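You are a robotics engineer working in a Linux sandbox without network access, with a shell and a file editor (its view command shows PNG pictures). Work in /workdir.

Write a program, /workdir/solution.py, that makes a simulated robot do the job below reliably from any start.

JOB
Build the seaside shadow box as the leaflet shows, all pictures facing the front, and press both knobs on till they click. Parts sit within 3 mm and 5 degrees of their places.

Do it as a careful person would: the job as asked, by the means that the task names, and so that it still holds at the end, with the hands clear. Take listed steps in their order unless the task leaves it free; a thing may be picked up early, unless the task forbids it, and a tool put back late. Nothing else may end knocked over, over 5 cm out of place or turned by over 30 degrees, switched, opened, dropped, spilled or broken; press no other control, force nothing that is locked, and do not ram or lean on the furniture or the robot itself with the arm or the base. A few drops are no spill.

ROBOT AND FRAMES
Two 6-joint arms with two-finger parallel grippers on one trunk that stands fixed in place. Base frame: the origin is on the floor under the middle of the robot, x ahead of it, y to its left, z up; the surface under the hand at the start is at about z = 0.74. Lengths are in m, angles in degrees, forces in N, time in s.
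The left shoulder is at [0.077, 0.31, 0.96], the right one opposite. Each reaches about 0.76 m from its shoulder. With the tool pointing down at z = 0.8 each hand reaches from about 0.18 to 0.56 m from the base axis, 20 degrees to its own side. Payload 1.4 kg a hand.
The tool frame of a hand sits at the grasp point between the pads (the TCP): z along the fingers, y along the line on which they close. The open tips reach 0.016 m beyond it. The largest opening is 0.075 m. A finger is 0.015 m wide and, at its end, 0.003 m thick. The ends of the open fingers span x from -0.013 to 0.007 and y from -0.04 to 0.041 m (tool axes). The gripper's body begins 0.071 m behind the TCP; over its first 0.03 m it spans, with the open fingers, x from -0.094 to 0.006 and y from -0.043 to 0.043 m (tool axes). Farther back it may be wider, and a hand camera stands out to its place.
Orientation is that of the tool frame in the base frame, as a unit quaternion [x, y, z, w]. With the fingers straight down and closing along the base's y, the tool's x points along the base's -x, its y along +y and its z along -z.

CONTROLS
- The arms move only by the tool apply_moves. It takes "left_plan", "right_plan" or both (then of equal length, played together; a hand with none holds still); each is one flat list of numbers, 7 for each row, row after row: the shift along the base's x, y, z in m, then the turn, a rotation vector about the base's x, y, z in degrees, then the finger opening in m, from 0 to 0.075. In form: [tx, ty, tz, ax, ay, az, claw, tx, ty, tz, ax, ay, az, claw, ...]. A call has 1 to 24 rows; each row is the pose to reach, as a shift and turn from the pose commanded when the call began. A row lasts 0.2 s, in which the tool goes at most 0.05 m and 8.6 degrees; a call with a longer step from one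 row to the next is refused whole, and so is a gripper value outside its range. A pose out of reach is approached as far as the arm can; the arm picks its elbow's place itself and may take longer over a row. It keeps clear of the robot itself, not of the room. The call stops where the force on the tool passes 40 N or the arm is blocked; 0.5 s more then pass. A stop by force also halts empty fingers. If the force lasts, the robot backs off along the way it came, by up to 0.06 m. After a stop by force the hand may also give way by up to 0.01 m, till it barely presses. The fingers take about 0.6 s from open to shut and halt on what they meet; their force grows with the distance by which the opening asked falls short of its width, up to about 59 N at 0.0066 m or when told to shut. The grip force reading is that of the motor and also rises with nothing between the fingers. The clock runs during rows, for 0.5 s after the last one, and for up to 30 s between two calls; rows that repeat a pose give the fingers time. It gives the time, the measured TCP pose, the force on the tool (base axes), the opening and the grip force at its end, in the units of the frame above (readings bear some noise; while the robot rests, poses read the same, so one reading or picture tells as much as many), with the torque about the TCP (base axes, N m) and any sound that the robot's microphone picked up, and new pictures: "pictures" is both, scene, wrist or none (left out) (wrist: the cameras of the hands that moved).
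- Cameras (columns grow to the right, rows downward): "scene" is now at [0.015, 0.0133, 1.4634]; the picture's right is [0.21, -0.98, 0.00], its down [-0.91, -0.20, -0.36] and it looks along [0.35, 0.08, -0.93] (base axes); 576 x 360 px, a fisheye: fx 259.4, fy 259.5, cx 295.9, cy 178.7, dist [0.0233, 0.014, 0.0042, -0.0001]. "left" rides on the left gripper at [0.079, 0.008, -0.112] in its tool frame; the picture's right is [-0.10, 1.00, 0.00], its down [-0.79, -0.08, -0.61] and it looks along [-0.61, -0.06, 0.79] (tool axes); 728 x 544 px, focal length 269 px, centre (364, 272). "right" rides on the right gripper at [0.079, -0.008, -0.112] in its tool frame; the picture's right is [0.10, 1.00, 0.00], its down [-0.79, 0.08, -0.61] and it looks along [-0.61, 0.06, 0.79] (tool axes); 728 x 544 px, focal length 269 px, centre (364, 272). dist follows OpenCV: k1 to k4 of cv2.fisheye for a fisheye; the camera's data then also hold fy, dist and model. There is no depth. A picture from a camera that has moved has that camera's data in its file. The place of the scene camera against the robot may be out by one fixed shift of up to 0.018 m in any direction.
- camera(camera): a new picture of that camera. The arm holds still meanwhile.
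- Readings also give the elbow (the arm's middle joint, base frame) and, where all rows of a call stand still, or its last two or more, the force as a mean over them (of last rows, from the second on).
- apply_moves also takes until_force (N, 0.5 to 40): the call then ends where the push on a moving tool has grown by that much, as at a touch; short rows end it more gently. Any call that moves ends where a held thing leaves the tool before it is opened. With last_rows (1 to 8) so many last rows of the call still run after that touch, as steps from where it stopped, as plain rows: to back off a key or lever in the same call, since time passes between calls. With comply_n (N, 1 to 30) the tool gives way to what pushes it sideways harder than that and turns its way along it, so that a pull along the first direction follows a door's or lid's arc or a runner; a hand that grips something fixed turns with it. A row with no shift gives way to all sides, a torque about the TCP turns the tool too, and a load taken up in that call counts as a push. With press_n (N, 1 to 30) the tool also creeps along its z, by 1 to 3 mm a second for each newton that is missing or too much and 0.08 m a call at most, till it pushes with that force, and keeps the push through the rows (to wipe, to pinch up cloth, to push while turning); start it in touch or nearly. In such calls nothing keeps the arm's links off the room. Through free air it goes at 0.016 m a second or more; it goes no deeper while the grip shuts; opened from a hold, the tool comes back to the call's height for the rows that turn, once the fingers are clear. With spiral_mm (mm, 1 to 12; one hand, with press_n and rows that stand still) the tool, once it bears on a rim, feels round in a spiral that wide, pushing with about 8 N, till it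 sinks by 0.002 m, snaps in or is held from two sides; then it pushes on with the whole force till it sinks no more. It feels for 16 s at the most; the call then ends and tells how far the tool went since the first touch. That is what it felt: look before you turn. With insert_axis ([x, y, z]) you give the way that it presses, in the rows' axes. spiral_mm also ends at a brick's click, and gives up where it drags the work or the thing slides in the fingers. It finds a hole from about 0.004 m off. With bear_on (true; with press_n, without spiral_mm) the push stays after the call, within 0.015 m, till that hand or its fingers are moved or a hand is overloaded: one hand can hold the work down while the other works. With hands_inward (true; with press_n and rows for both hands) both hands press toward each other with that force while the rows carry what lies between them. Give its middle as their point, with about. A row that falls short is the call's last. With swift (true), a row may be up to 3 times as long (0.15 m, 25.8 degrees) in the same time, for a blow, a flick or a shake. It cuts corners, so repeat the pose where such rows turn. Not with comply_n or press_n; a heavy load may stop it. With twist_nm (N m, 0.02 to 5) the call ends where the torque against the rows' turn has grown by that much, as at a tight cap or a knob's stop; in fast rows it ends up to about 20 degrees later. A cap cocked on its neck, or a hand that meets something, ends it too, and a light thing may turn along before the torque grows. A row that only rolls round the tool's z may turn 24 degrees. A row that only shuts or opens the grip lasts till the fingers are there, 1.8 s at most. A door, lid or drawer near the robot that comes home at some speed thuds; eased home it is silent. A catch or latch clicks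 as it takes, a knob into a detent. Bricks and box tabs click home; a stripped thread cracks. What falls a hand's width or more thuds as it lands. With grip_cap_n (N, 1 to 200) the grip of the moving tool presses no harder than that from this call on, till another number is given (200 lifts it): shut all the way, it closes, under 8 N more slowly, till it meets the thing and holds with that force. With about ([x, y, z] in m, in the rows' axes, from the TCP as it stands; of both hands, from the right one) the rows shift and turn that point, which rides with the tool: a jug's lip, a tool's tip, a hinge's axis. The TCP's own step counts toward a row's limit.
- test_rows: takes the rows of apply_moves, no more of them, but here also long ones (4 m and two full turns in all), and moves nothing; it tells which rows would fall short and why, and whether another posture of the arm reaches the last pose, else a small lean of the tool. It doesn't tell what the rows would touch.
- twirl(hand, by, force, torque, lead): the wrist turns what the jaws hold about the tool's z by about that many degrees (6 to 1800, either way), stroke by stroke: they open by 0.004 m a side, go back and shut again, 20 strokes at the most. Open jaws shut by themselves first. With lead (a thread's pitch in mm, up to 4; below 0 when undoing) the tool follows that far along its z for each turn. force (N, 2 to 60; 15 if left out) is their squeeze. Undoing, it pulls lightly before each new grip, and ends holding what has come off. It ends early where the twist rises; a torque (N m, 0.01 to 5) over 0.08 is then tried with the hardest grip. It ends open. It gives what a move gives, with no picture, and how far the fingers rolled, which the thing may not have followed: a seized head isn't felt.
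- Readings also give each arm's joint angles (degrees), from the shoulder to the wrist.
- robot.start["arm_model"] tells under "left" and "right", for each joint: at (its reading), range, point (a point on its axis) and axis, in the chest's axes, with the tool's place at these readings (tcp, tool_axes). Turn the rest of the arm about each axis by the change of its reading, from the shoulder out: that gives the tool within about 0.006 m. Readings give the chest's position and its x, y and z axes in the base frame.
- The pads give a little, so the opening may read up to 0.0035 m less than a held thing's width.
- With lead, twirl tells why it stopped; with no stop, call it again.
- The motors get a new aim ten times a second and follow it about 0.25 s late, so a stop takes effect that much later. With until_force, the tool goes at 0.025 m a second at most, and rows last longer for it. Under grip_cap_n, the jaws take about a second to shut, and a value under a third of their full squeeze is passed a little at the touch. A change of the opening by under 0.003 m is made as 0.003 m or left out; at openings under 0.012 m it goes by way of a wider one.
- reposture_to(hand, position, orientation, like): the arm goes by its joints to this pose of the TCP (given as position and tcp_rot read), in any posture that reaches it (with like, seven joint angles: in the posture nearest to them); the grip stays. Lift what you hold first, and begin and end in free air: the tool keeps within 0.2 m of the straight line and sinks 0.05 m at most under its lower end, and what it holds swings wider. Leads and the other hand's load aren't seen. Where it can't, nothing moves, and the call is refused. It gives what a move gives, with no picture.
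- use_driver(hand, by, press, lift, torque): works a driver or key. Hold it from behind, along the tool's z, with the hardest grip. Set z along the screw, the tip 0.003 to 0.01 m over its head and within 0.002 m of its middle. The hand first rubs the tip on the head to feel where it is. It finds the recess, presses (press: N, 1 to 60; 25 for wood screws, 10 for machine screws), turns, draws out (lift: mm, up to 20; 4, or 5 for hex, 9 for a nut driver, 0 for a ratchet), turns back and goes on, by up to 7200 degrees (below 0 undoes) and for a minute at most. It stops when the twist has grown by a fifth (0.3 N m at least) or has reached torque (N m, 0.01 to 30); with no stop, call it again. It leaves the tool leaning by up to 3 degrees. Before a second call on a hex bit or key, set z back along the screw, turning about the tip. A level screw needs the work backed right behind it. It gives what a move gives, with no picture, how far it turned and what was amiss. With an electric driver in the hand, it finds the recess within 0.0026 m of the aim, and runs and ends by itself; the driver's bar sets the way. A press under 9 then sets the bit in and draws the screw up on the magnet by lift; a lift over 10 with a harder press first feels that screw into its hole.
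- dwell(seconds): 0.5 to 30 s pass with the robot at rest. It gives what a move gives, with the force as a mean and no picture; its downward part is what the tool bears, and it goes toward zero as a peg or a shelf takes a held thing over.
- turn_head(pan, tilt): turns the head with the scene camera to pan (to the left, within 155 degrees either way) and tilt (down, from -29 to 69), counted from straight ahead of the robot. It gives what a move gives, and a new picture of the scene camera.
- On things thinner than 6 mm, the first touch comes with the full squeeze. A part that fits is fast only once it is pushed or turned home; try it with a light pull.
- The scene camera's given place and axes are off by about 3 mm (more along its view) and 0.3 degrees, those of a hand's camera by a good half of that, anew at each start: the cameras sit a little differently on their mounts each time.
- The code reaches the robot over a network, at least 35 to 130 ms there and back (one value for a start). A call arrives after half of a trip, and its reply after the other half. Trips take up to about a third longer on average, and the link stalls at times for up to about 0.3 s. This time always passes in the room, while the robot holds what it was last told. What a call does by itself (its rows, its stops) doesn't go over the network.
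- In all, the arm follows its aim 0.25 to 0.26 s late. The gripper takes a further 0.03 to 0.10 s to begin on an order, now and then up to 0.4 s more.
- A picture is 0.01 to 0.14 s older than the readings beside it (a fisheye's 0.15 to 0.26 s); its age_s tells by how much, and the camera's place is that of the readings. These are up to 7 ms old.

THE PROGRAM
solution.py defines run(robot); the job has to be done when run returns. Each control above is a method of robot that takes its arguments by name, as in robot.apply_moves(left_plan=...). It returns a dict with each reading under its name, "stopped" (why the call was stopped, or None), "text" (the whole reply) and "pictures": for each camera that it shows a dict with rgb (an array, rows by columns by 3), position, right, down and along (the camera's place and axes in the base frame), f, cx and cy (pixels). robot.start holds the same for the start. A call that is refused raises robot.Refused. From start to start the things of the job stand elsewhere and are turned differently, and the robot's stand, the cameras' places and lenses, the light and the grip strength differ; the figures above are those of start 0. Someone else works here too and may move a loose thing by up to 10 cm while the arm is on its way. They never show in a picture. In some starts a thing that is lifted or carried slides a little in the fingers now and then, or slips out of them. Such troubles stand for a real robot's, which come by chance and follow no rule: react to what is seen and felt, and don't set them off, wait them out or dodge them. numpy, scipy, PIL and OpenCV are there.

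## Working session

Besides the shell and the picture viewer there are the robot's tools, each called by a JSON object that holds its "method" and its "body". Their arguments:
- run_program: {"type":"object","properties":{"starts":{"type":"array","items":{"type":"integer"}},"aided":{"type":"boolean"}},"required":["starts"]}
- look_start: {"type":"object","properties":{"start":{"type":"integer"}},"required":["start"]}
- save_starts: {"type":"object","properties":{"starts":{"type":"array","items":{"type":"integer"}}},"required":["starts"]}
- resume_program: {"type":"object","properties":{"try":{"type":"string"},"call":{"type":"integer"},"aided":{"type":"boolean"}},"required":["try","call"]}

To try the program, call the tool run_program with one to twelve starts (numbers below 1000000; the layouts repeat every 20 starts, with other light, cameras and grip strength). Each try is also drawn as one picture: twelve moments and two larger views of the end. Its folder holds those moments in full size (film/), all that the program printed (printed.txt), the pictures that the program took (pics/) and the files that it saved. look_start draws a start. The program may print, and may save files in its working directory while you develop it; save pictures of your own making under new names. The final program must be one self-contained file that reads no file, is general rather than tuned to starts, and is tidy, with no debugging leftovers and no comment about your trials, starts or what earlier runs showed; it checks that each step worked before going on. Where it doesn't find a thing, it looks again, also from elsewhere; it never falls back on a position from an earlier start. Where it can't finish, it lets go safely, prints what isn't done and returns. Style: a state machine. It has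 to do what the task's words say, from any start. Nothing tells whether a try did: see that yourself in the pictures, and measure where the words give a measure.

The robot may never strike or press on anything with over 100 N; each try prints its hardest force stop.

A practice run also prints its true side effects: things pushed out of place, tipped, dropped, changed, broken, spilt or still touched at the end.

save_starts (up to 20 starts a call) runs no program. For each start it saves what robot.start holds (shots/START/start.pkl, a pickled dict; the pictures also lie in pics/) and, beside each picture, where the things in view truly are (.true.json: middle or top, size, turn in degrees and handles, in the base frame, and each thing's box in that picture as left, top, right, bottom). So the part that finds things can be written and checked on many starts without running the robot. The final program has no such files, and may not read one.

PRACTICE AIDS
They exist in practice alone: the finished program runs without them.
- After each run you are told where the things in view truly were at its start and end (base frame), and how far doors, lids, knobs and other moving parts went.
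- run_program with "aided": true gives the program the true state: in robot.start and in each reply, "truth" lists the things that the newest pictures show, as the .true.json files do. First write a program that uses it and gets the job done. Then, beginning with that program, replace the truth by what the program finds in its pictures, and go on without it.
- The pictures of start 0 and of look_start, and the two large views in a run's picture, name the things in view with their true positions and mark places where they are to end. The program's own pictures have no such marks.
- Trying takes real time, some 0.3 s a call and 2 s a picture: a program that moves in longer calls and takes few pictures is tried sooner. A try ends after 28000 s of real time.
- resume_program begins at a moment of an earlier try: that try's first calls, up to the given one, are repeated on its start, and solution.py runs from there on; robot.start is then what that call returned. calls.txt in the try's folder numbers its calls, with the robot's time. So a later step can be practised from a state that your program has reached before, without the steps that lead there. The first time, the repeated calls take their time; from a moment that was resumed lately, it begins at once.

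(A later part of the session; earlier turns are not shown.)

```bash
cd /workdir && cat src/20_render.py src/30_track.py
```

```text
# ---------------------------------------------------------------------------
# Meshes and a small renderer
# ---------------------------------------------------------------------------
class Mesh:
    """Convex, flat-coloured faces, and the boxes that bound them. Sizes are given in mm and kept in m."""

    def __init__(self):
        self.faces, self.colours, self.normals, self.shades, self.solids = [], [], [], [], []

    def fill(self, corners):
        low, high = np.min(corners, 0) * MM, np.max(corners, 0) * MM
        self.solids.append((shift(*(low + high) / 2), (high - low) / 2))
        return self

    def face(self, corners, colour, outward, shade=None):
        corners = np.array(corners, float) * MM
        normal = np.cross(corners - corners.mean(0), np.roll(corners, -1, 0) - corners.mean(0)).sum(0)
        size = np.linalg.norm(normal)
        if size > 1e-12:
            self.faces.append(corners)
            self.normals.append(normal / size * (1 if normal @ outward >= 0 else -1))
            self.colours.append(colour)
            self.shades.append(np.nan if shade is None else shade)
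        return self

    def loft(self, first, second, colour, ends=(True, True)):
        """The convex solid between two rings of corners. An end may have a colour of its own."""
        first, second = np.array(first, float), np.array(second, float)
        middle = (first.mean(0) + second.mean(0)) / 2
        for k in range(len(first)):
            quad = np.array([first[k - 1], first[k], second[k], second[k - 1]])
            self.face(quad, colour, quad.mean(0) - middle)
        for ring, end in zip((first, second), ends):
            if end:
                self.face(ring, colour if end is True else end, ring.mean(0) - middle)
        return self.fill(np.vstack([first, second]))

    def block(self, xs, ys, zs, colour, top=True):
        ring = [(xs[0], ys[0]), (xs[1], ys[0]), (xs[1], ys[1]), (xs[0], ys[1])]
        return self.loft([(x, y, zs[0]) for x, y in ring], [(x, y, zs[1]) for x, y in ring], colour, (True, top))

    def drum(self, x, y, zs, radii, colour, top=True):
        rings = [[(x + u, y + v, z) for u, v in disc(0, 0, r)] for z, r in zip(zs, radii)]
        return self.loft(*rings, colour, (False, top))

    def add(self, other, T=np.eye(4)):
        self.faces += [apply(T, face) for face in other.faces]
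        self.normals += [T[:3, :3] @ normal for normal in other.normals]
        self.colours += other.colours
        self.shades += other.shades
        self.solids += [(T @ middle, half) for middle, half in other.solids]
        return self

    def skin(self, spacing=0.016):
        """Points on the outsides of the bounding boxes."""
        points = []
        for middle, half in self.solids:
            grid = np.stack(np.meshgrid(*(np.linspace(-h, h, 2 + int(2 * h / spacing)) for h in half)), -1)
            points.append(apply(middle, grid[(np.abs(grid) > half - 1e-9).sum(-1) >= 2]))
        return np.vstack(points)

    def footprint(self):
        """The corners of the rectangle on which the mesh stands."""
        low, high = self.packed().corners.min(0), self.corners.max(0)
        return np.array([(low[0], low[1], 0), (high[0], low[1], 0), (high[0], high[1], 0), (low[0], high[1], 0)])

    def packed(self):
        if getattr(self, "count", None) != len(self.faces):
            self.count = len(self.faces)
            self.corners = np.vstack(self.faces)
            self.starts = np.cumsum([0] + [len(face) for face in self.faces])
            self.table = np.array(self.normals), np.array(self.colours, float), np.array(self.shades)
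        return self


def disc(x, y, radius, count=16):
    angles = np.arange(count) * 2 * np.pi / count
    return np.c_[x + radius * np.cos(angles), y + radius * np.sin(angles)]


class Lens:
    """A pinhole camera's focal length, centre and picture size, in pixels."""

    def __init__(self, f, cx, cy, width, height):
        self.f, self.cx, self.cy, self.width, self.height = f, cx, cy, width, height

    def project(self, points):
        points = np.atleast_2d(points)
        return points[:, :2] / np.maximum(points[:, 2:], 1e-3) * self.f + (self.cx, self.cy)

    def rays(self, pixels):
        pixels = np.atleast_2d(pixels)
        return np.c_[(pixels - (self.cx, self.cy)) / self.f, np.ones(len(pixels))]

    def scaled(self, factor):
        return Lens(self.f * factor, (self.cx + 0.5) * factor - 0.5, (self.cy + 0.5) * factor - 0.5,
                    int(self.width * factor), int(self.height * factor))

    def cropped(self, x0, y0, x1, y1):
        return Lens(self.f, self.cx - x0, self.cy - y0, x1 - x0, y1 - y0)


def clip_near(corners, near=0.012):
    kept = []
    for a, b in zip(corners, np.roll(corners, -1, 0)):
        if a[2] >= near:
            kept.append(a)
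        if (a[2] >= near) != (b[2] >= near):
            kept.append(a + (b - a) * (near - a[2]) / (b[2] - a[2]))
    return np.array(kept)


def render(items, camera, lens, fine=2):
    """Draws (mesh, pose) items from a camera pose, fine times oversampled.

    Gives the colour picture, and for each of its pixels the nearest item within it
    (-1 for the table) and that item's inverse depth.
    """
    big = lens.scaled(fine)
    nearness = np.zeros((big.height, big.width), np.float32)
    index = np.zeros(nearness.shape, np.int32)
    xs = ((np.arange(big.width) - big.cx) / big.f).astype(np.float32)
    ys = ((np.arange(big.height) - big.cy) / big.f).astype(np.float32)
    palette, owners = [np.array([TABLE_COLOUR], float)], [-1]
    to_camera = inverse(camera)
    for number, (mesh, T) in enumerate(items):
        normals, colours, shades = mesh.packed().table
        upward = np.clip(normals @ T[2, :3], 0, 1)
        palette.append(colours * np.where(np.isnan(shades), 0.66 + 0.34 * upward, shades)[:, None])
        local = to_camera @ T
        points = apply(local, mesh.corners)
        normals = normals @ local[:3, :3].T
        firsts = mesh.starts[:-1]
        offsets = (normals * points[firsts]).sum(1)
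        pixels = big.project(points)
        low, high = np.minimum.reduceat(pixels, firsts), np.maximum.reduceat(pixels, firsts)
        closest = np.minimum.reduceat(points[:, 2], firsts)
        inside = (high >= 0).all(1) & (low < (big.width, big.height)).all(1)
        ahead = np.maximum.reduceat(points[:, 2], firsts) > 0.012
        for k in np.flatnonzero((offsets < -1e-6) & ahead & (inside | (closest < 0.012))):
            span = slice(mesh.starts[k], mesh.starts[k + 1])
            outline = pixels[span] if closest[k] >= 0.012 else big.project(clip_near(points[span]))
            x0, y0 = np.maximum(np.ceil(outline.min(0)), 0).astype(int)
            x1, y1 = np.minimum(np.floor(outline.max(0)) + 1, (big.width, big.height)).astype(int)
            if x1 <= x0 or y1 <= y0:
                continue
            following = np.concatenate([outline[1:], outline[:1]])
            rise = following[:, 1] - outline[:, 1]
            along = (np.arange(y0, y1)[:, None] - outline[:, 1]) / np.where(rise == 0, 1e-12, rise)
            crossing = outline[:, 0] + along * (following[:, 0] - outline[:, 0])
            met = (along >= 0) & (along <= 1)
            left = np.where(met, crossing, 1e9).min(1).astype(np.float32)[:, None]
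            right = np.where(met, crossing, -1e9).max(1).astype(np.float32)[:, None]
            columns = np.arange(x0, x1, dtype=np.float32)
            a, b, c = (normals[k] / offsets[k]).astype(np.float32)
            here = (a * xs[x0:x1] + c) + (b * ys[y0:y1])[:, None]
            window = nearness[y0:y1, x0:x1]
            wins = (columns >= left) & (columns <= right) & (here > window)
            np.copyto(window, here, where=wins)
            np.copyto(index[y0:y1, x0:x1], len(owners) + k, where=wins)
        owners += [number] * len(offsets)
    size = (lens.width, lens.height)
    colour = cv2.resize(np.take(np.vstack(palette).astype(np.uint8), index, 0), size, interpolation=cv2.INTER_AREA)
    middle = slice(fine // 2, None, fine)
    return colour, np.take(np.array(owners, np.int16), index[middle, middle]), nearness[middle, middle]


# ---------------------------------------------------------------------------
# Comparing a rendered view with a real picture
# ---------------------------------------------------------------------------
CHANNELS = np.array([[0.33, 0.45, 0.22], [1.5, -1.5, 0.0], [-0.6, -0.6, 1.2]], np.float32)


def features(rgb, blur=0.7):
    """Log brightness and two log colour ratios: steps in them hardly depend on the light."""
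    return cv2.transform(np.log(cv2.GaussianBlur(rgb.astype(np.float32), (0, 0), blur) + 14), CHANNELS)


def gradients(image):
    return (cv2.Sobel(image, cv2.CV_32F, 1, 0, scale=0.125), cv2.Sobel(image, cv2.CV_32F, 0, 1, scale=0.125))


def sample(image, x, y):
    return cv2.remap(image, x.astype(np.float32), y.astype(np.float32), cv2.INTER_LINEAR,
                     borderMode=cv2.BORDER_REPLICATE)


class Picture:
    """A pinhole picture, with its features at full, half and quarter size."""

    def __init__(self, rgb, lens):
        self.rgb, self.lens, self.levels = rgb, lens, {}

    def level(self, shrink):
        if shrink not in self.levels:
            lens = self.lens.scaled(1 / shrink)
            whole = self.rgb[:lens.height * shrink, :lens.width * shrink]
            small = cv2.resize(whole, (lens.width, lens.height), interpolation=cv2.INTER_AREA)
            self.levels[shrink] = lens, features(small)
        return self.levels[shrink]


def camera_pose(shot):
    axes = np.array([shot["right"], shot["down"], shot["along"]]).T
    return pose(shot["position"], Rotation.from_matrix(axes).as_matrix())


def hand_picture(shot):
    height, width = shot["rgb"].shape[:2]
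    return Picture(shot["rgb"], Lens(shot["f"], shot["cx"] - 0.5, shot["cy"] - 0.5, width, height))


def overhead_picture(shot):
    """The fisheye's picture as a pinhole camera in its place would take it, looking straight down; and that pose."""
    lens = Lens(320, 340, 400, 680, 380)
    overhead = pose(shot["position"], np.array([[0, -1, 0], [-1, 0, 0], [0, 0, -1.0]]))
    pixels = np.mgrid[:lens.height, :lens.width][::-1].reshape(2, -1).T
    rays = lens.rays(pixels) @ (inverse(camera_pose(shot)) @ overhead)[:3, :3].T
    radius = np.hypot(rays[:, 0], rays[:, 1]) + 1e-9
    angle = np.arctan2(radius, rays[:, 2])
    scale = angle * np.polyval([*shot["dist"][::-1], 1], angle ** 2) / radius
    x, y = (shot[centre] - 0.5 + shot[focal] * rays[:, k] * scale
            for k, (centre, focal) in enumerate((("cx", "f"), ("cy", "fy"))))
    maps = (values.reshape(lens.height, lens.width).astype(np.float32) for values in (x, y))
    return Picture(cv2.remap(shot["rgb"], *maps, cv2.INTER_CUBIC, borderMode=cv2.BORDER_REPLICATE), lens), overhead


def window_round(items, camera, lens, margin):
    """The part of the picture in which the items lie, or None."""
    points = np.vstack([apply(inverse(camera) @ T, mesh.packed().corners) for mesh, T in items])
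    if points[:, 2].max() < 0.02:
        return None
    pixels = lens.project(points)
    x0, y0 = np.maximum(pixels.min(0) - margin, 0).astype(int)
    x1, y1 = np.minimum(pixels.max(0) + margin, (lens.width, lens.height)).astype(int)
    return (x0, y0, x1, y1) if min(x1 - x0, y1 - y0) > 8 else None


class Edges:
    """Points on the edges of a rendered view, and how well the picture matches them when shifted.

    targets are the items whose edges count, others only stand in front or behind, and
    nothing near the screens (the hand's own fingers) is used.
    """
    STEP = 0.5

    def __init__(self, picture, camera, targets, others=(), screens=(), shrink=1, reach=4, most=500):
        lens, real = picture.level(shrink)
        self.count = 0
        window = window_round(targets, camera, lens, 8)
        if window is None:
            return
        crop = lens.cropped(*window)
        colour, owner, nearness = render([*targets, *others, *screens], camera, crop, 2 if shrink < 4 else 3)
        drawn = features(colour)
        gx, gy = gradients(drawn)
        xx, xy, yy = (np.einsum("ijk,ijk->ij", a, b) for a, b in ((gx, gx), (gx, gy), (gy, gy)))
        strength = np.sqrt(xx + yy)
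        usable = strength > 0.045
        if screens:
            hidden = (owner >= len(targets) + len(others)).astype(np.uint8)
            usable &= cv2.dilate(hidden, disc_kernel(max(2, 4 // shrink))) == 0
        usable[:4] = usable[-4:] = usable[:, :4] = usable[:, -4:] = False
        v, u = np.nonzero(usable)
        if not len(u):
            return
        angle = 0.5 * np.arctan2(2 * xy[v, u], xx[v, u] - yy[v, u])
        normal = np.c_[np.cos(angle), np.sin(angle)]
        across = np.rint(normal).astype(int)
        ridge = ((strength[v, u] >= strength[v + across[:, 1], u + across[:, 0]])
                 & (strength[v, u] > strength[v - across[:, 1], u - across[:, 0]]))
        u, v, normal = u[ridge], v[ridge], normal[ridge]
        around = np.array([(0, 0), (1, 0), (-1, 0), (0, 1), (0, -1), (1, 1), (1, -1), (-1, 1), (-1, -1)])
        us, vs = u[:, None] + around[:, 0], v[:, None] + around[:, 1]
        pick = np.arange(len(u)), nearness[vs, us].argmax(1)
        item, near = owner[vs, us][pick], nearness[vs, us][pick]
        chosen = []
        for number in range(len(targets)):
            own = np.flatnonzero(item == number)
            chosen.append(own[np.random.default_rng(0).permutation(len(own))[:most]])
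        chosen = np.concatenate(chosen)
        self.count = len(chosen)
        if not self.count:
            return
        self.item, self.normal = item[chosen], normal[chosen]
        local = np.c_[u, v][chosen].astype(float)
        self.pixel = local + window[:2]
        self.point = crop.rays(local) / near[chosen, None]
        self.focal = lens.f
        self.shifts = np.arange(-reach, reach + 0.01, self.STEP)
        self._match(drawn, local, real, reach)

    def _slopes(self, image, pixels, half):
        """The change of the features across each edge, smoothed along it."""
        steps = np.arange(-half - self.STEP, half + self.STEP + 0.01, self.STEP)
        nx, ny = self.normal[:, :1], self.normal[:, 1:]
        values = sum(sample(image, pixels[:, :1] + nx * steps - ny * side, pixels[:, 1:] + ny * steps + nx * side)
                     for side in (-1.2, 0, 1.2)) / 3
        return (values[:, 2:] - values[:, :-2]) / (2 * self.STEP)

    def _match(self, drawn, local, real, reach, half=3.0):
        """Scores each shift. Where the colours agree the brightness may step the wrong way, as it does in shadows."""
        taper = np.exp(-0.5 * (np.arange(-half, half + 0.01, self.STEP) / 2.0) ** 2).astype(np.float32)
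        wanted, seen = self._slopes(drawn, local, half), self._slopes(real, self.pixel, half + reach)
        windows = np.lib.stride_tricks.sliding_window_view(seen, len(taper), 1)
        products = np.einsum("nsct,ntc->cns", windows, wanted * taper[:, None])
        light, colour = products[0], products[1] + products[2]
        product = colour + np.maximum(light, np.minimum(-0.7 * light, 2 * colour))
        energy = np.lib.stride_tricks.sliding_window_view((seen ** 2).sum(2), len(taper), 1) @ taper
        self.contrast = np.sqrt((wanted ** 2).sum(2) @ taper)
        floor = (0.22 * self.contrast[:, None]) ** 2 + 0.035 ** 2
        self.score = product / (self.contrast[:, None] * np.sqrt(energy + floor))

    def peaks(self, expected, spread):
        """For each point, the best match near the expected shift: its shift and its score."""
        rows = np.arange(self.count)
        inner = self.score[:, 1:-1]
        summit = (inner >= self.score[:, :-2]) & (inner > self.score[:, 2:])
        merit = np.where(summit, inner - 0.15 * ((self.shifts[1:-1] - expected[:, None]) / spread) ** 2, -1e9)
        best = merit.argmax(1) + 1
        before, at, after = (self.score[rows, best + k] for k in (-1, 0, 1))
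        fraction = np.clip(0.5 * (after - before) / np.maximum(2 * at - before - after, 1e-6), -1, 1)
        return self.shifts[best] + fraction * self.STEP, np.where(summit.any(1), at, 0)

    def solve(self, maps, blurs, prior, start, trusted):
        """The step that best lays the edges on the picture, given a prior (information, mean 0).

        For each target, maps holds its step in the camera's frame for a unit of each unknown,
        blurs the spread of that step which no picture removes, and trusted whether to use it.
        start is the step that the rendering already contains. Gives the whole step, the
        information that the picture adds, and each point's agreement from 0 to 1.
        """
        slopes = pixel_slopes(self.point, self.normal, self.focal)
        members = [np.flatnonzero(self.item == number) for number in range(len(maps))]
        step, expected = np.zeros(len(start)), np.zeros(self.count)
        spread = max(self.shifts[-1] * 0.6, 1.0)
        for _ in range(9):
            found, score = self.peaks(expected, spread)
            agreement = np.clip((score - 0.3) / 0.4, 0, 1) / (1 + ((found - expected) / (0.8 * spread)) ** 2) ** 2
            weighted = slopes * (0.8 * agreement * np.minimum(self.contrast / 0.3, 1))[:, None]
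            information, pull = np.zeros(prior.shape), -prior @ start
            for own, moves, blur, used in zip(members, maps, blurs, trusted):
                if used and len(own):
                    sharp = weighted[own].T @ slopes[own]
                    softened = moves.T @ np.linalg.inv(np.eye(6) + sharp @ blur)
                    information += softened @ sharp @ moves
                    pull += softened @ (weighted[own].T @ found[own])
            step = np.linalg.solve(information + prior, pull)
            expected = (slopes * (maps @ step)[self.item]).sum(1)
            spread = max(spread * 0.7, 0.9)
        return start + step, information, np.clip((score - 0.3) / 0.3, 0, 1) * (np.abs(found - expected) < 1.2)


def pixel_slopes(points, directions, focal):
    """How far points move along directions in the picture, in pixels, for a step in the camera's frame."""
    x, y, z = np.atleast_2d(points).T
    nx, ny = np.asarray(directions, float).T
    by_shift = focal * np.c_[nx / z, ny / z, -(nx * x + ny * y) / z ** 2]
    return np.c_[by_shift, np.cross(points, by_shift)]


def disc_kernel(radius):
    return cv2.getStructuringElement(cv2.MORPH_ELLIPSE, (2 * radius + 1, 2 * radius + 1))


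def direction_field(image):
    """Gradients scaled to about unit length wherever there is an edge."""
    field = np.dstack(gradients(image))
    return field / np.sqrt((field ** 2).sum(2, keepdims=True) + 0.06 ** 2)
```

```bash
cd /workdir && cat src/40_parts.py src/50_belief.py
```

```text
# ---------------------------------------------------------------------------
# The kit. Every part has x to the right, y to the back and z up from its foot (mm).
# ---------------------------------------------------------------------------
TABLE_Z = 0.74
BOARD_TOP, FLOOR_TOP, POST_TOP, PIN_TOP, LID_THICKNESS, SOCKET_DEPTH = 7.0, 12.0, 103.0, 118.5, 5.8, 8.6
PINS = (np.array([-80.5, -54.5]), np.array([80.5, 54.5]))

TABLE_COLOUR, SAND, SEA, BEECH = (200, 172, 130), (200, 182, 124), (72, 142, 190), (205, 172, 122)
WALNUT, WALNUT_TOP, PLYWOOD, SLATE = (128, 82, 54), (158, 110, 80), (165, 118, 88), (104, 108, 112)
WHITE, RED, YELLOW, GREEN = (235, 230, 222), (180, 42, 44), (220, 175, 45), (80, 150, 70)
PALE_BLUE, TEAL, NAVY, CHARCOAL = (170, 205, 225), (85, 165, 165), (35, 85, 150), (62, 62, 64)


def rectangle(x0, x1, z0, z1):
    return [(x0, z0), (x1, z0), (x1, z1), (x0, z1)]


def stroke(a, b, width):
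    a, b = np.array(a, float), np.array(b, float)
    side = np.array([b[1] - a[1], a[0] - b[0]]) * width / 2 / np.linalg.norm(b - a)
    return [a - side, b - side, b + side, a + side]


def plate(pieces, paint=(), edge=PLYWOOD, back=BEECH):
    """A 4 mm plate from convex (outline, colour) pieces, with painted shapes on its front."""
    mesh = Mesh()
    for outline, colour in pieces:
        mesh.loft([(x, -2, z) for x, z in outline], [(x, 2, z) for x, z in outline], edge, (colour, back or colour))
    for layer, (outline, colour) in enumerate(paint):
        for side in (-1, 1)[:1 if back else 2]:
            mesh.face([(x, side * (2.02 + 0.002 * layer), z) for x, z in outline], colour, (0, side, 0))
    return mesh


def tab(length, colour=PLYWOOD, height=9.5):
    return rectangle(-length / 2, length / 2, 0, height), colour


def breakers(length, count, top, drop, colour, foam, tab_length):
    width = length / count
    arc = [(width / 2 * s, top - drop * s * s) for s in np.linspace(1, -1, 7)]
    pieces, paint = [tab(tab_length)], []
    for middle in (np.arange(count) - (count - 1) / 2) * width:
        foot = [(middle - width / 2, 9.5), (middle + width / 2, 9.5)]
        pieces.append((foot + [(middle + x, z) for x, z in arc], foam))
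        paint.append((foot + [(middle + x, z - 2.6) for x, z in arc], colour))
    return plate(pieces, paint)


def huts_mesh():
    pieces, paint = [tab(30)], []
    for x, colour in ((-20, RED), (0, YELLOW), (20, GREEN)):
        foot = [(x - 10, 9.5), (x + 10, 9.5)]
        pieces.append((foot + [(x + 10, 35.7), (x, 45), (x - 10, 35.7)], WHITE))
        paint += [(foot + [(x + 10, 33.2), (x, 42.3), (x - 10, 33.2)], colour),
                  (rectangle(x - 4.2, x + 4.2, 13.2, 32), WHITE), (disc(x, 37.8, 2.1, 8), WHITE)]
    return plate(pieces, paint)


def boat_mesh():
    return plate([tab(18, (45, 110, 160), 21.5), ([(-15, 21.5), (15, 21.5), (22, 31.5), (-22, 31.5)], RED),
                  ([(-20.5, 31.5), (21, 31.5), (11, 47), (-10.6, 47)], WHITE),
                  ([(-10.6, 47), (11, 47), (1, 62), (-1, 62)], WHITE)],
                 [([(-17, 33.5), (-2, 33.5), (-2, 58)], YELLOW), (rectangle(-1, 1, 31.5, 62), WALNUT),
                  ([(-18.5, 27.2), (18.5, 27.2), (19.5, 29), (-19.5, 29)], WHITE)])


def pier_mesh():
    return plate([tab(38), (rectangle(-34, 34, 9.5, 44), (105, 165, 195)), (rectangle(-28, -2, 44, 54), WHITE),
                  ([(-30, 54), (0, 54), (-9, 61), (-21, 61)], GREEN)],
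                 [(rectangle(-34, 34, 40, 44), WALNUT)]
                 + [(rectangle(x - 1.2, x + 1.2, 9.5, 40), WALNUT) for x in range(-30, 31, 10)]
                 + [(rectangle(x - 1.5, x + 1.5, 46, 52), (35, 55, 90)) for x in (-24, -18, -12, -6)])


def lighthouse_mesh():
    def band(z0, z1):
        a, b = (10.3 - (z - 25) * 4 / 45 for z in (z0, z1))
        return [(-a, z0), (a, z0), (b, z1), (-b, z1)]

    return plate([tab(22), ([(-18, 9.5), (18, 9.5), (16, 20), (11, 25), (-12, 25), (-17, 21)], (105, 95, 88)),
                  (band(25, 70), RED), (rectangle(-8.3, 8.3, 70, 73), (35, 32, 30)),
                  (rectangle(-5, 5, 73, 79.7), YELLOW), ([(-6.8, 79.7), (6.8, 79.7), (0, 87)], RED)],
                 [(band(z0, z1), WHITE) for z0, z1 in ((25, 31.7), (39.5, 46.7), (54.5, 61.7))])


def wheel_mesh():
    cabins = disc(0, 58, 23.5, 12)
    return plate([tab(26), (disc(0, 58, 29, 24), PALE_BLUE),
                  ([(-19.7, 9.5), (19.7, 9.5), (10.5, 31.5), (-10.5, 31.5)], PALE_BLUE)],
                 [(stroke((0, 58), (x, 9.5), 2.5), (70, 82, 92)) for x in (-16, 16)]
                 + [(disc(x, z, 3.7, 10), (RED, YELLOW, (125, 75, 165))[k % 3]) for k, (x, z) in enumerate(cabins)]
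                 + [(disc(0, 58, 3, 10), RED)])


def side_mesh():
    return plate([(rectangle(-50, 50, 0, 90), WHITE)],
                 [(rectangle(x, x + 8, 0, 90), TEAL) for x in range(-44, 44, 16)], WHITE, None)


def sky_mesh():
    return plate([(rectangle(-76, 76, 0, 90), (125, 180, 230))],
                 [(rectangle(-76, 76, 0, 30.5), (50, 115, 170)), (disc(15, 73, 9), (245, 210, 70))], BEECH, BEECH)


def pane_mesh():
    """Only the border that is printed on both faces is drawn; through the glass it looks dark."""
    border = [rectangle(-76, -66, 0, 90), rectangle(66, 76, 0, 90), rectangle(-66, 66, 83.2, 90),
              rectangle(-66, 66, 0, 4.6)]
    border += [[(66 * s, z), (62.8 * s, z), (66 * s, z + rise)] for s in (-1, 1) for z, rise in ((4.6, 3.2), (83.2, -3.2))]
    mesh = Mesh().fill([(-76, -2, 0), (76, 2, 90)])
    for outline, side in itertools.product(border, (-1, 1)):
        corners = [(x, 2 * side, z) for x, z in outline]
        mesh.face(corners, (215, 210, 208), (0, side, 0)).face(corners, (105, 110, 110), (0, -side, 0))
    return mesh


def add_socket(mesh, x, y, z, length, height, colour, floor, slot=4.7, wall=3.0, lead=1.0):
    def ring(grow, level):
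        a, b = (length + slot - 4) / 2 + grow, slot / 2 + grow
        return np.array([(u, v, level) for u, v in rectangle(x - a, x + a, y - b, y + b)])

    rings = [ring(wall, z), ring(wall, z + height), ring(lead, z + height), ring(0, z + height - 1.5 * lead),
             ring(0, z + 0.05)]
    up = np.array([0, 0, 1])
    for k, outward in enumerate(np.array([(-1, 0, 0), (0, -1, 0), (1, 0, 0), (0, 1, 0)])):
        for a, b, facing, shade in zip(rings, rings[1:], (outward, up, up, -outward), (0.6, 1, 0.92, 0.42)):
            mesh.face([a[k - 1], a[k], b[k], b[k - 1]], colour, facing, shade)
    mesh.face(rings[-1], floor, up, 0.7).fill(np.vstack(rings))


def post_mesh():
    """A corner post with its two grooves; its outer corner is at the origin."""
    mesh, neck = Mesh(), POST_TOP - 1.5
    pillars = ((-11.6, 0, -11.6, 0, (1, 0, 1, 0)), (-16, -7.9, -16, -7.9, (0, 1, 0, 1)),
               (-16, -11.6, -3.3, 0, (0, 0, 1, 0)), (-3.3, 0, -16, -11.6, (1, 0, 0, 0)))
    for x0, x1, y0, y1, grooved in pillars:
        low = rectangle(x0, x1, y0, y1)
        high = rectangle(*(np.array([x0, x1, y0, y1]) + 1.2 * np.array(grooved) * (1, -1, 1, -1)))
        for k, (outward, side) in enumerate((((-1, 0, 0), 0), ((0, -1, 0), 2), ((1, 0, 0), 1), ((0, 1, 0), 3))):
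            a, b = low[k - 1], low[k]
            mesh.face([(*a, FLOOR_TOP), (*b, FLOOR_TOP), (*b, neck), (*a, neck)], WALNUT, outward,
                      0.25 if grooved[side] else None)
            mesh.face([(*a, neck), (*b, neck), (*high[k], POST_TOP), (*high[k - 1], POST_TOP)], WALNUT, outward)
        mesh.face([(*corner, POST_TOP) for corner in high], WALNUT_TOP, (0, 0, 1))
    return mesh.fill([(-16, -16, FLOOR_TOP), (0, 0, POST_TOP)])


# For each cutout: its mesh, the length of its tab, its holder on the board, its socket in the box,
# the height to which the fingertips reach down, and where along it they may pinch.
CUTOUTS = {
    "surf": (breakers(128, 7, 25, 4.5, (165, 205, 200), WHITE, 60), 60, (-62, -105), (0, -36), 12.5, (-18, 0, 18)),
    "beach huts": (huts_mesh(), 30, (85, -105), (-36, -17), 27, (0,)),
    "boat": (boat_mesh(), 18, (85, -50), (38, -17), 32, (0,)),
    "wave": (breakers(132, 6, 36, 4.5, NAVY, (130, 170, 215), 76), 76, (-62, -50), (0, 1), 19, (-11, 0, 5, 11)),
    "pier": (pier_mesh(), 38, (-75, 10), (-32, 19), 37, (-12,)),
    "lighthouse": (lighthouse_mesh(), 22, (95, 10), (48, 21), 54, (0,)),
    "big wheel": (wheel_mesh(), 26, (15, 10), (4, 37), 60, (0,)),
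}
SIDE_HOLDERS, SKY_HOLDER, PANE_HOLDER, RAILS = ((66, 85), (-66, 85)), (-30, 115), (-30, 60), (-108, 48)
HOLDER_DEPTH = 12.0


def box_mesh():
    mesh, post = Mesh().block((-88, 88), (-62, 62), (0, FLOOR_TOP), WALNUT, SAND), post_mesh()
    mesh.face([(x, -62.1, z) for x, z in rectangle(-28, 28, 1, 11)], (190, 145, 50), (0, -1, 0))
    for x, y in rectangle(-1, 1, -1, 1):
        mesh.add(post, pose((88 * x * MM, 62 * y * MM, 0), np.diag([x, y, 1.0])))
    for x, y in PINS:
        mesh.drum(x, y, (POST_TOP, PIN_TOP - 2), (3, 3), BEECH, False).drum(x, y, (PIN_TOP - 2, PIN_TOP), (3, 1.8), BEECH)
    for name, (_, length, _, (x, y), _, _) in CUTOUTS.items():
        add_socket(mesh, x, y, FLOOR_TOP, length, SOCKET_DEPTH,
                   (205, 185, 130) if name in ("surf", "beach huts") else SEA, (120, 105, 80))
    return mesh


def board_mesh(holders, rails=()):
    mesh = Mesh().block((-140, 140), (-140, 140), (0, BOARD_TOP), CHARCOAL, SLATE)
    for (x, y), length, depth in holders:
        add_socket(mesh, x, y, BOARD_TOP, length, depth, BEECH, CHARCOAL)
    for x in rails:
        mesh.block((x - 4, x + 4), (-100, -20), (BOARD_TOP, 15.5), BEECH)
    return mesh


def lid_mesh():
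    mesh, top = Mesh(), LID_THICKNESS
    for s in (-1, 1):
        mesh.block((-88, 88), (44 * s, 62 * s), (0, top), WALNUT, WALNUT_TOP)
        mesh.block((68 * s, 88 * s), (-44, 44), (0, top), WALNUT, WALNUT_TOP)
        mesh.block((70 * s, 83.3 * s), (-7, 7), (top, 17), WALNUT)
    for x, y in PINS:
        mesh.face([(*corner, top + 0.05) for corner in disc(x, y, 3.5)], (50, 34, 24), (0, 0, 1))
    return mesh.block((-83, 83), (-7, 7), (17, 27.3), WALNUT, WALNUT_TOP)


def knob_mesh():
    return Mesh().drum(0, 0, (0, 14.3), (9, 9), RED, False).drum(0, 0, (14.3, 17), (9, 6.6), (195, 52, 54))


def leaflet_mesh():
    """The leaflet on its easel, with its title and pictures as plain patches."""
    patches = [(rectangle(-182, -20, 272, 284), (130, 128, 126)), (rectangle(-143, -58, 18, 80), (140, 112, 95)),
               (rectangle(52, 148, 14, 80), (155, 118, 70))]
    patches += [(rectangle(x - 29, x + 29, z, z + 46), (178, 170, 160)) for x in (-150, -50, 50, 150) for z in (102, 186)]
    sheet = plate([(rectangle(-210, 210, 0, 297), WHITE)], patches, WHITE, WHITE)
    return Mesh().add(sheet, turn("x", -30) @ shift(y=2 * MM)).block((-210, 210), (6, 185), (0, 4), WHITE)


# ---------------------------------------------------------------------------
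# The hand, in the tool frame (mm)
# ---------------------------------------------------------------------------
FINGER_TIP = 16 * MM
# Up the finger: height, far edge, thickness.
FINGER_PROFILE = np.array([(15.7, -3.8, 2.8), (9.2, -12, 3.9), (-0.8, -21.6, 5.5), (-12.8, -31.5, 7.9),
                           (-25.8, -44.5, 13.3), (-34, -55, 16.6), (-41, -67, 19.5), (-46.5, -80, 21.7),
                           (-50.5, -94, 23.4), (-61, -94, 26)])
MIRROR = pose(matrix=np.diag([1.0, -1.0, 1.0]))
DOWN = pose(matrix=np.diag([-1.0, 1.0, -1.0]))


def finger_rings(heights):
    rings = []
    for z in heights:
        far, thick = (np.interp(-z, -FINGER_PROFILE[:, 0], FINGER_PROFILE[:, k]) for k in (1, 2))
        inner = (15.7 - z) * 0.038
        rings.append([(far, inner, z), (6.6, inner, z), (6.6, thick, z), (far, 0.2 * inner + 0.8 * thick, z)])
    return np.array(rings)


def finger_mesh():
    mesh, rings = Mesh(), finger_rings(FINGER_PROFILE[:, 0])
    for lower, upper in zip(rings, rings[1:]):
        mesh.loft(lower, upper, (50, 50, 52))
    mesh.shades = [1.0] * len(mesh.shades)
    return mesh


FINGER = finger_mesh()
CARRIAGE = Mesh().block((-94, 8), (-28, 29), (-72, -53), CHARCOAL)
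PALM = (Mesh().block((-94, 7), (-50, 50), (-100, -62), CHARCOAL).drum(-44, 0, (-200, -100), (34, 34), CHARCOAL)
        .block((69, 89), (-16, 16), (-140, -124), CHARCOAL))


def hand_items(T, width):
    jaws = T @ shift(y=width / 2), T @ MIRROR @ shift(y=width / 2)
    return [(mesh, jaw) for mesh in (FINGER, CARRIAGE) for jaw in jaws] + [(PALM, T)]


def finger_probes():
    """Points on a finger's outer face, and closely along its far edge, which overhangs what is pinched."""
    rings = finger_rings(np.arange(15.7, -62, -7.0))
    edge = finger_rings(np.interp(np.linspace(0, 8, 21), range(10), FINGER_PROFILE[:, 0]))
    return np.vstack([rings[:, 2] + share * (rings[:, 3] - rings[:, 2]) for share in (0, 0.33, 0.67)]
                     + [edge[:, 0], edge[:, 3], (edge[:, 0] + edge[:, 3])[10:] / 2])


FINGER_PROBES = finger_probes()


def hand_probes(width):
    """Balls (x, y, z, radius in m) that outline the hand with its camera."""
    outer = FINGER_PROBES + (0, width / 2 / MM, 0)
    fingers = np.c_[np.vstack([outer, outer * (1, -1, 1)]), np.zeros(2 * len(outer))]
    body = [(x, y, -74, 12) for x in np.linspace(-82, -5, 6) for y in np.linspace(-36, 36, 5)]
    wrist = [(-44, 0, -115, 40), (-44, 0, -165, 45), (20, 0, -122, 8), (45, 0, -120, 8), (82, 0, -117, 22)]
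    return np.vstack([fingers, body, wrist]) * MM
# ---------------------------------------------------------------------------
# The belief: where everything is, and how surely (one Kalman filter)
# ---------------------------------------------------------------------------
def sigmas(mm, degrees):
    """Standard deviations of a step, from shifts in mm and turns in degrees (one for all, or one per axis)."""
    return np.r_[np.broadcast_to(mm, 3) * MM, np.radians(np.broadcast_to(degrees, 3))]


def flat(mm, degrees):
    """Standard deviations for a thing that stands on a level surface."""
    return sigmas((mm, mm, 0.1), (0.03, 0.03, degrees))


class Thing:
    """Anything with a pose against a parent (None for the base frame)."""

    def __init__(self, name, mesh, parent, local):
        self.name, self.mesh, self.parent, self.local = name, mesh, parent, local
        self.slopes, self.span = np.eye(6), None

    def pose(self):
        return self.local if self.parent is None else self.parent.pose() @ self.local

    def item(self):
        return self.mesh, self.pose()

    def advance(self, step):
        self.local = self.local @ nudge(step)

    def rides_on(self, other):
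        return self is other or (self.parent is not None and self.parent.rides_on(other))


class Joints(Thing):
    """The tool's pose as the motors read it, corrected by an offset for each joint."""

    def __init__(self, chain, shoulder):
        super().__init__("joints", None, shoulder, np.eye(4))
        self.chain, self.offsets = chain, np.zeros(6)
        self.reading, self.angles, self.places = chain.tool, chain.rest, None

    def advance(self, step):
        self.offsets = self.offsets + np.degrees(step)
        self.local, self.places, self.slopes = self.chain.forward(self.angles + self.offsets)

    def read(self, reading):
        self.reading, self.angles = reading, self.chain.solve(reading)[0]
        self.advance(np.zeros(6))


class Belief:
    """The things, and the joint covariance of a small step of each against its parent."""

    def __init__(self):
        self.things, self.spread = [], np.zeros((0, 0))

    def add(self, thing, sigma):
        size = len(self.spread)
        thing.span, self.spread = slice(size, size + 6), np.pad(self.spread, (0, 6))
        self.things.append(thing)
        self.loosen(thing, sigma)
        return thing

    def loosen(self, thing, sigma, about=np.eye(4)):
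        """The thing may have moved by so much, about a frame given in its own."""
        root = adjoint(about) * sigma
        self.spread[thing.span, thing.span] += root @ root.T

    def fade(self, thing, share, sigma):
        """Keeps only a share of what is known of the thing's step."""
        self.spread[thing.span] *= share
        self.spread[:, thing.span] *= share
        self.loosen(thing, sigma * np.sqrt(1 - share ** 2))

    def put(self, thing, parent, local, sigma):
        thing.parent, thing.local = parent, local
        self.fade(thing, 0, sigma)

    def slopes(self, thing):
        """The thing's step, in its own frame, for a unit of each unknown."""
        result, back, link = np.zeros((6, len(self.spread))), inverse(thing.pose()), thing
        while link is not None:
            result[:, link.span] = adjoint(back @ link.pose()) @ link.slopes
            link = link.parent
        return result

    def slopes_from(self, viewer, thing):
        """The thing's step against a viewer, in the viewer's frame."""
        return adjoint(inverse(viewer.pose()) @ thing.pose()) @ self.slopes(thing) - self.slopes(viewer)

    def attach(self, thing, parent):
        """From now on the thing rides on another parent."""
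        before, place = self.slopes(thing), thing.pose()
        thing.parent, thing.local = parent, place if parent is None else inverse(parent.pose()) @ place
        change = np.eye(len(self.spread))
        change[thing.span] += before - self.slopes(thing)
        self.spread = change @ self.spread @ change.T

    @contextlib.contextmanager
    def riding(self, things, carrier):
        """For a while, some loose things ride on a carrier."""
        for thing in things:
            self.attach(thing, carrier)
        try:
            yield
        finally:
            for thing in things:
                self.attach(thing, None)

    def gain(self, rows, noise):
        return self.spread @ rows.T @ np.linalg.inv(rows @ self.spread @ rows.T + np.diag(np.square(noise)))

    def tell(self, rows, surprise, noise):
        """Takes in a measurement: rows times the unknowns are surprise, give or take noise."""
        gain = self.gain(rows, noise)
        self.advance(gain @ surprise)
        self.spread = self.spread - gain @ rows @ self.spread

    def steer(self, thing, local, about, axes, sigma):
        """The thing is now at a new pose against its parent, as far as some axes of a frame in it go."""
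        rows = np.zeros((6, len(self.spread)))
        rows[:, thing.span] = adjoint(inverse(about))
        self.tell(rows[axes], step_of(inverse(thing.local @ about) @ local @ about)[axes], sigma[axes])

    def advance(self, step):
        for thing in self.things:
            thing.advance(step[thing.span])

    def state(self):
        return self.spread.copy(), [dict(vars(thing)) for thing in self.things]

    def restore(self, state):
        self.spread = state[0].copy()
        for thing, values in zip(self.things, state[1]):
            vars(thing).update(values)
```

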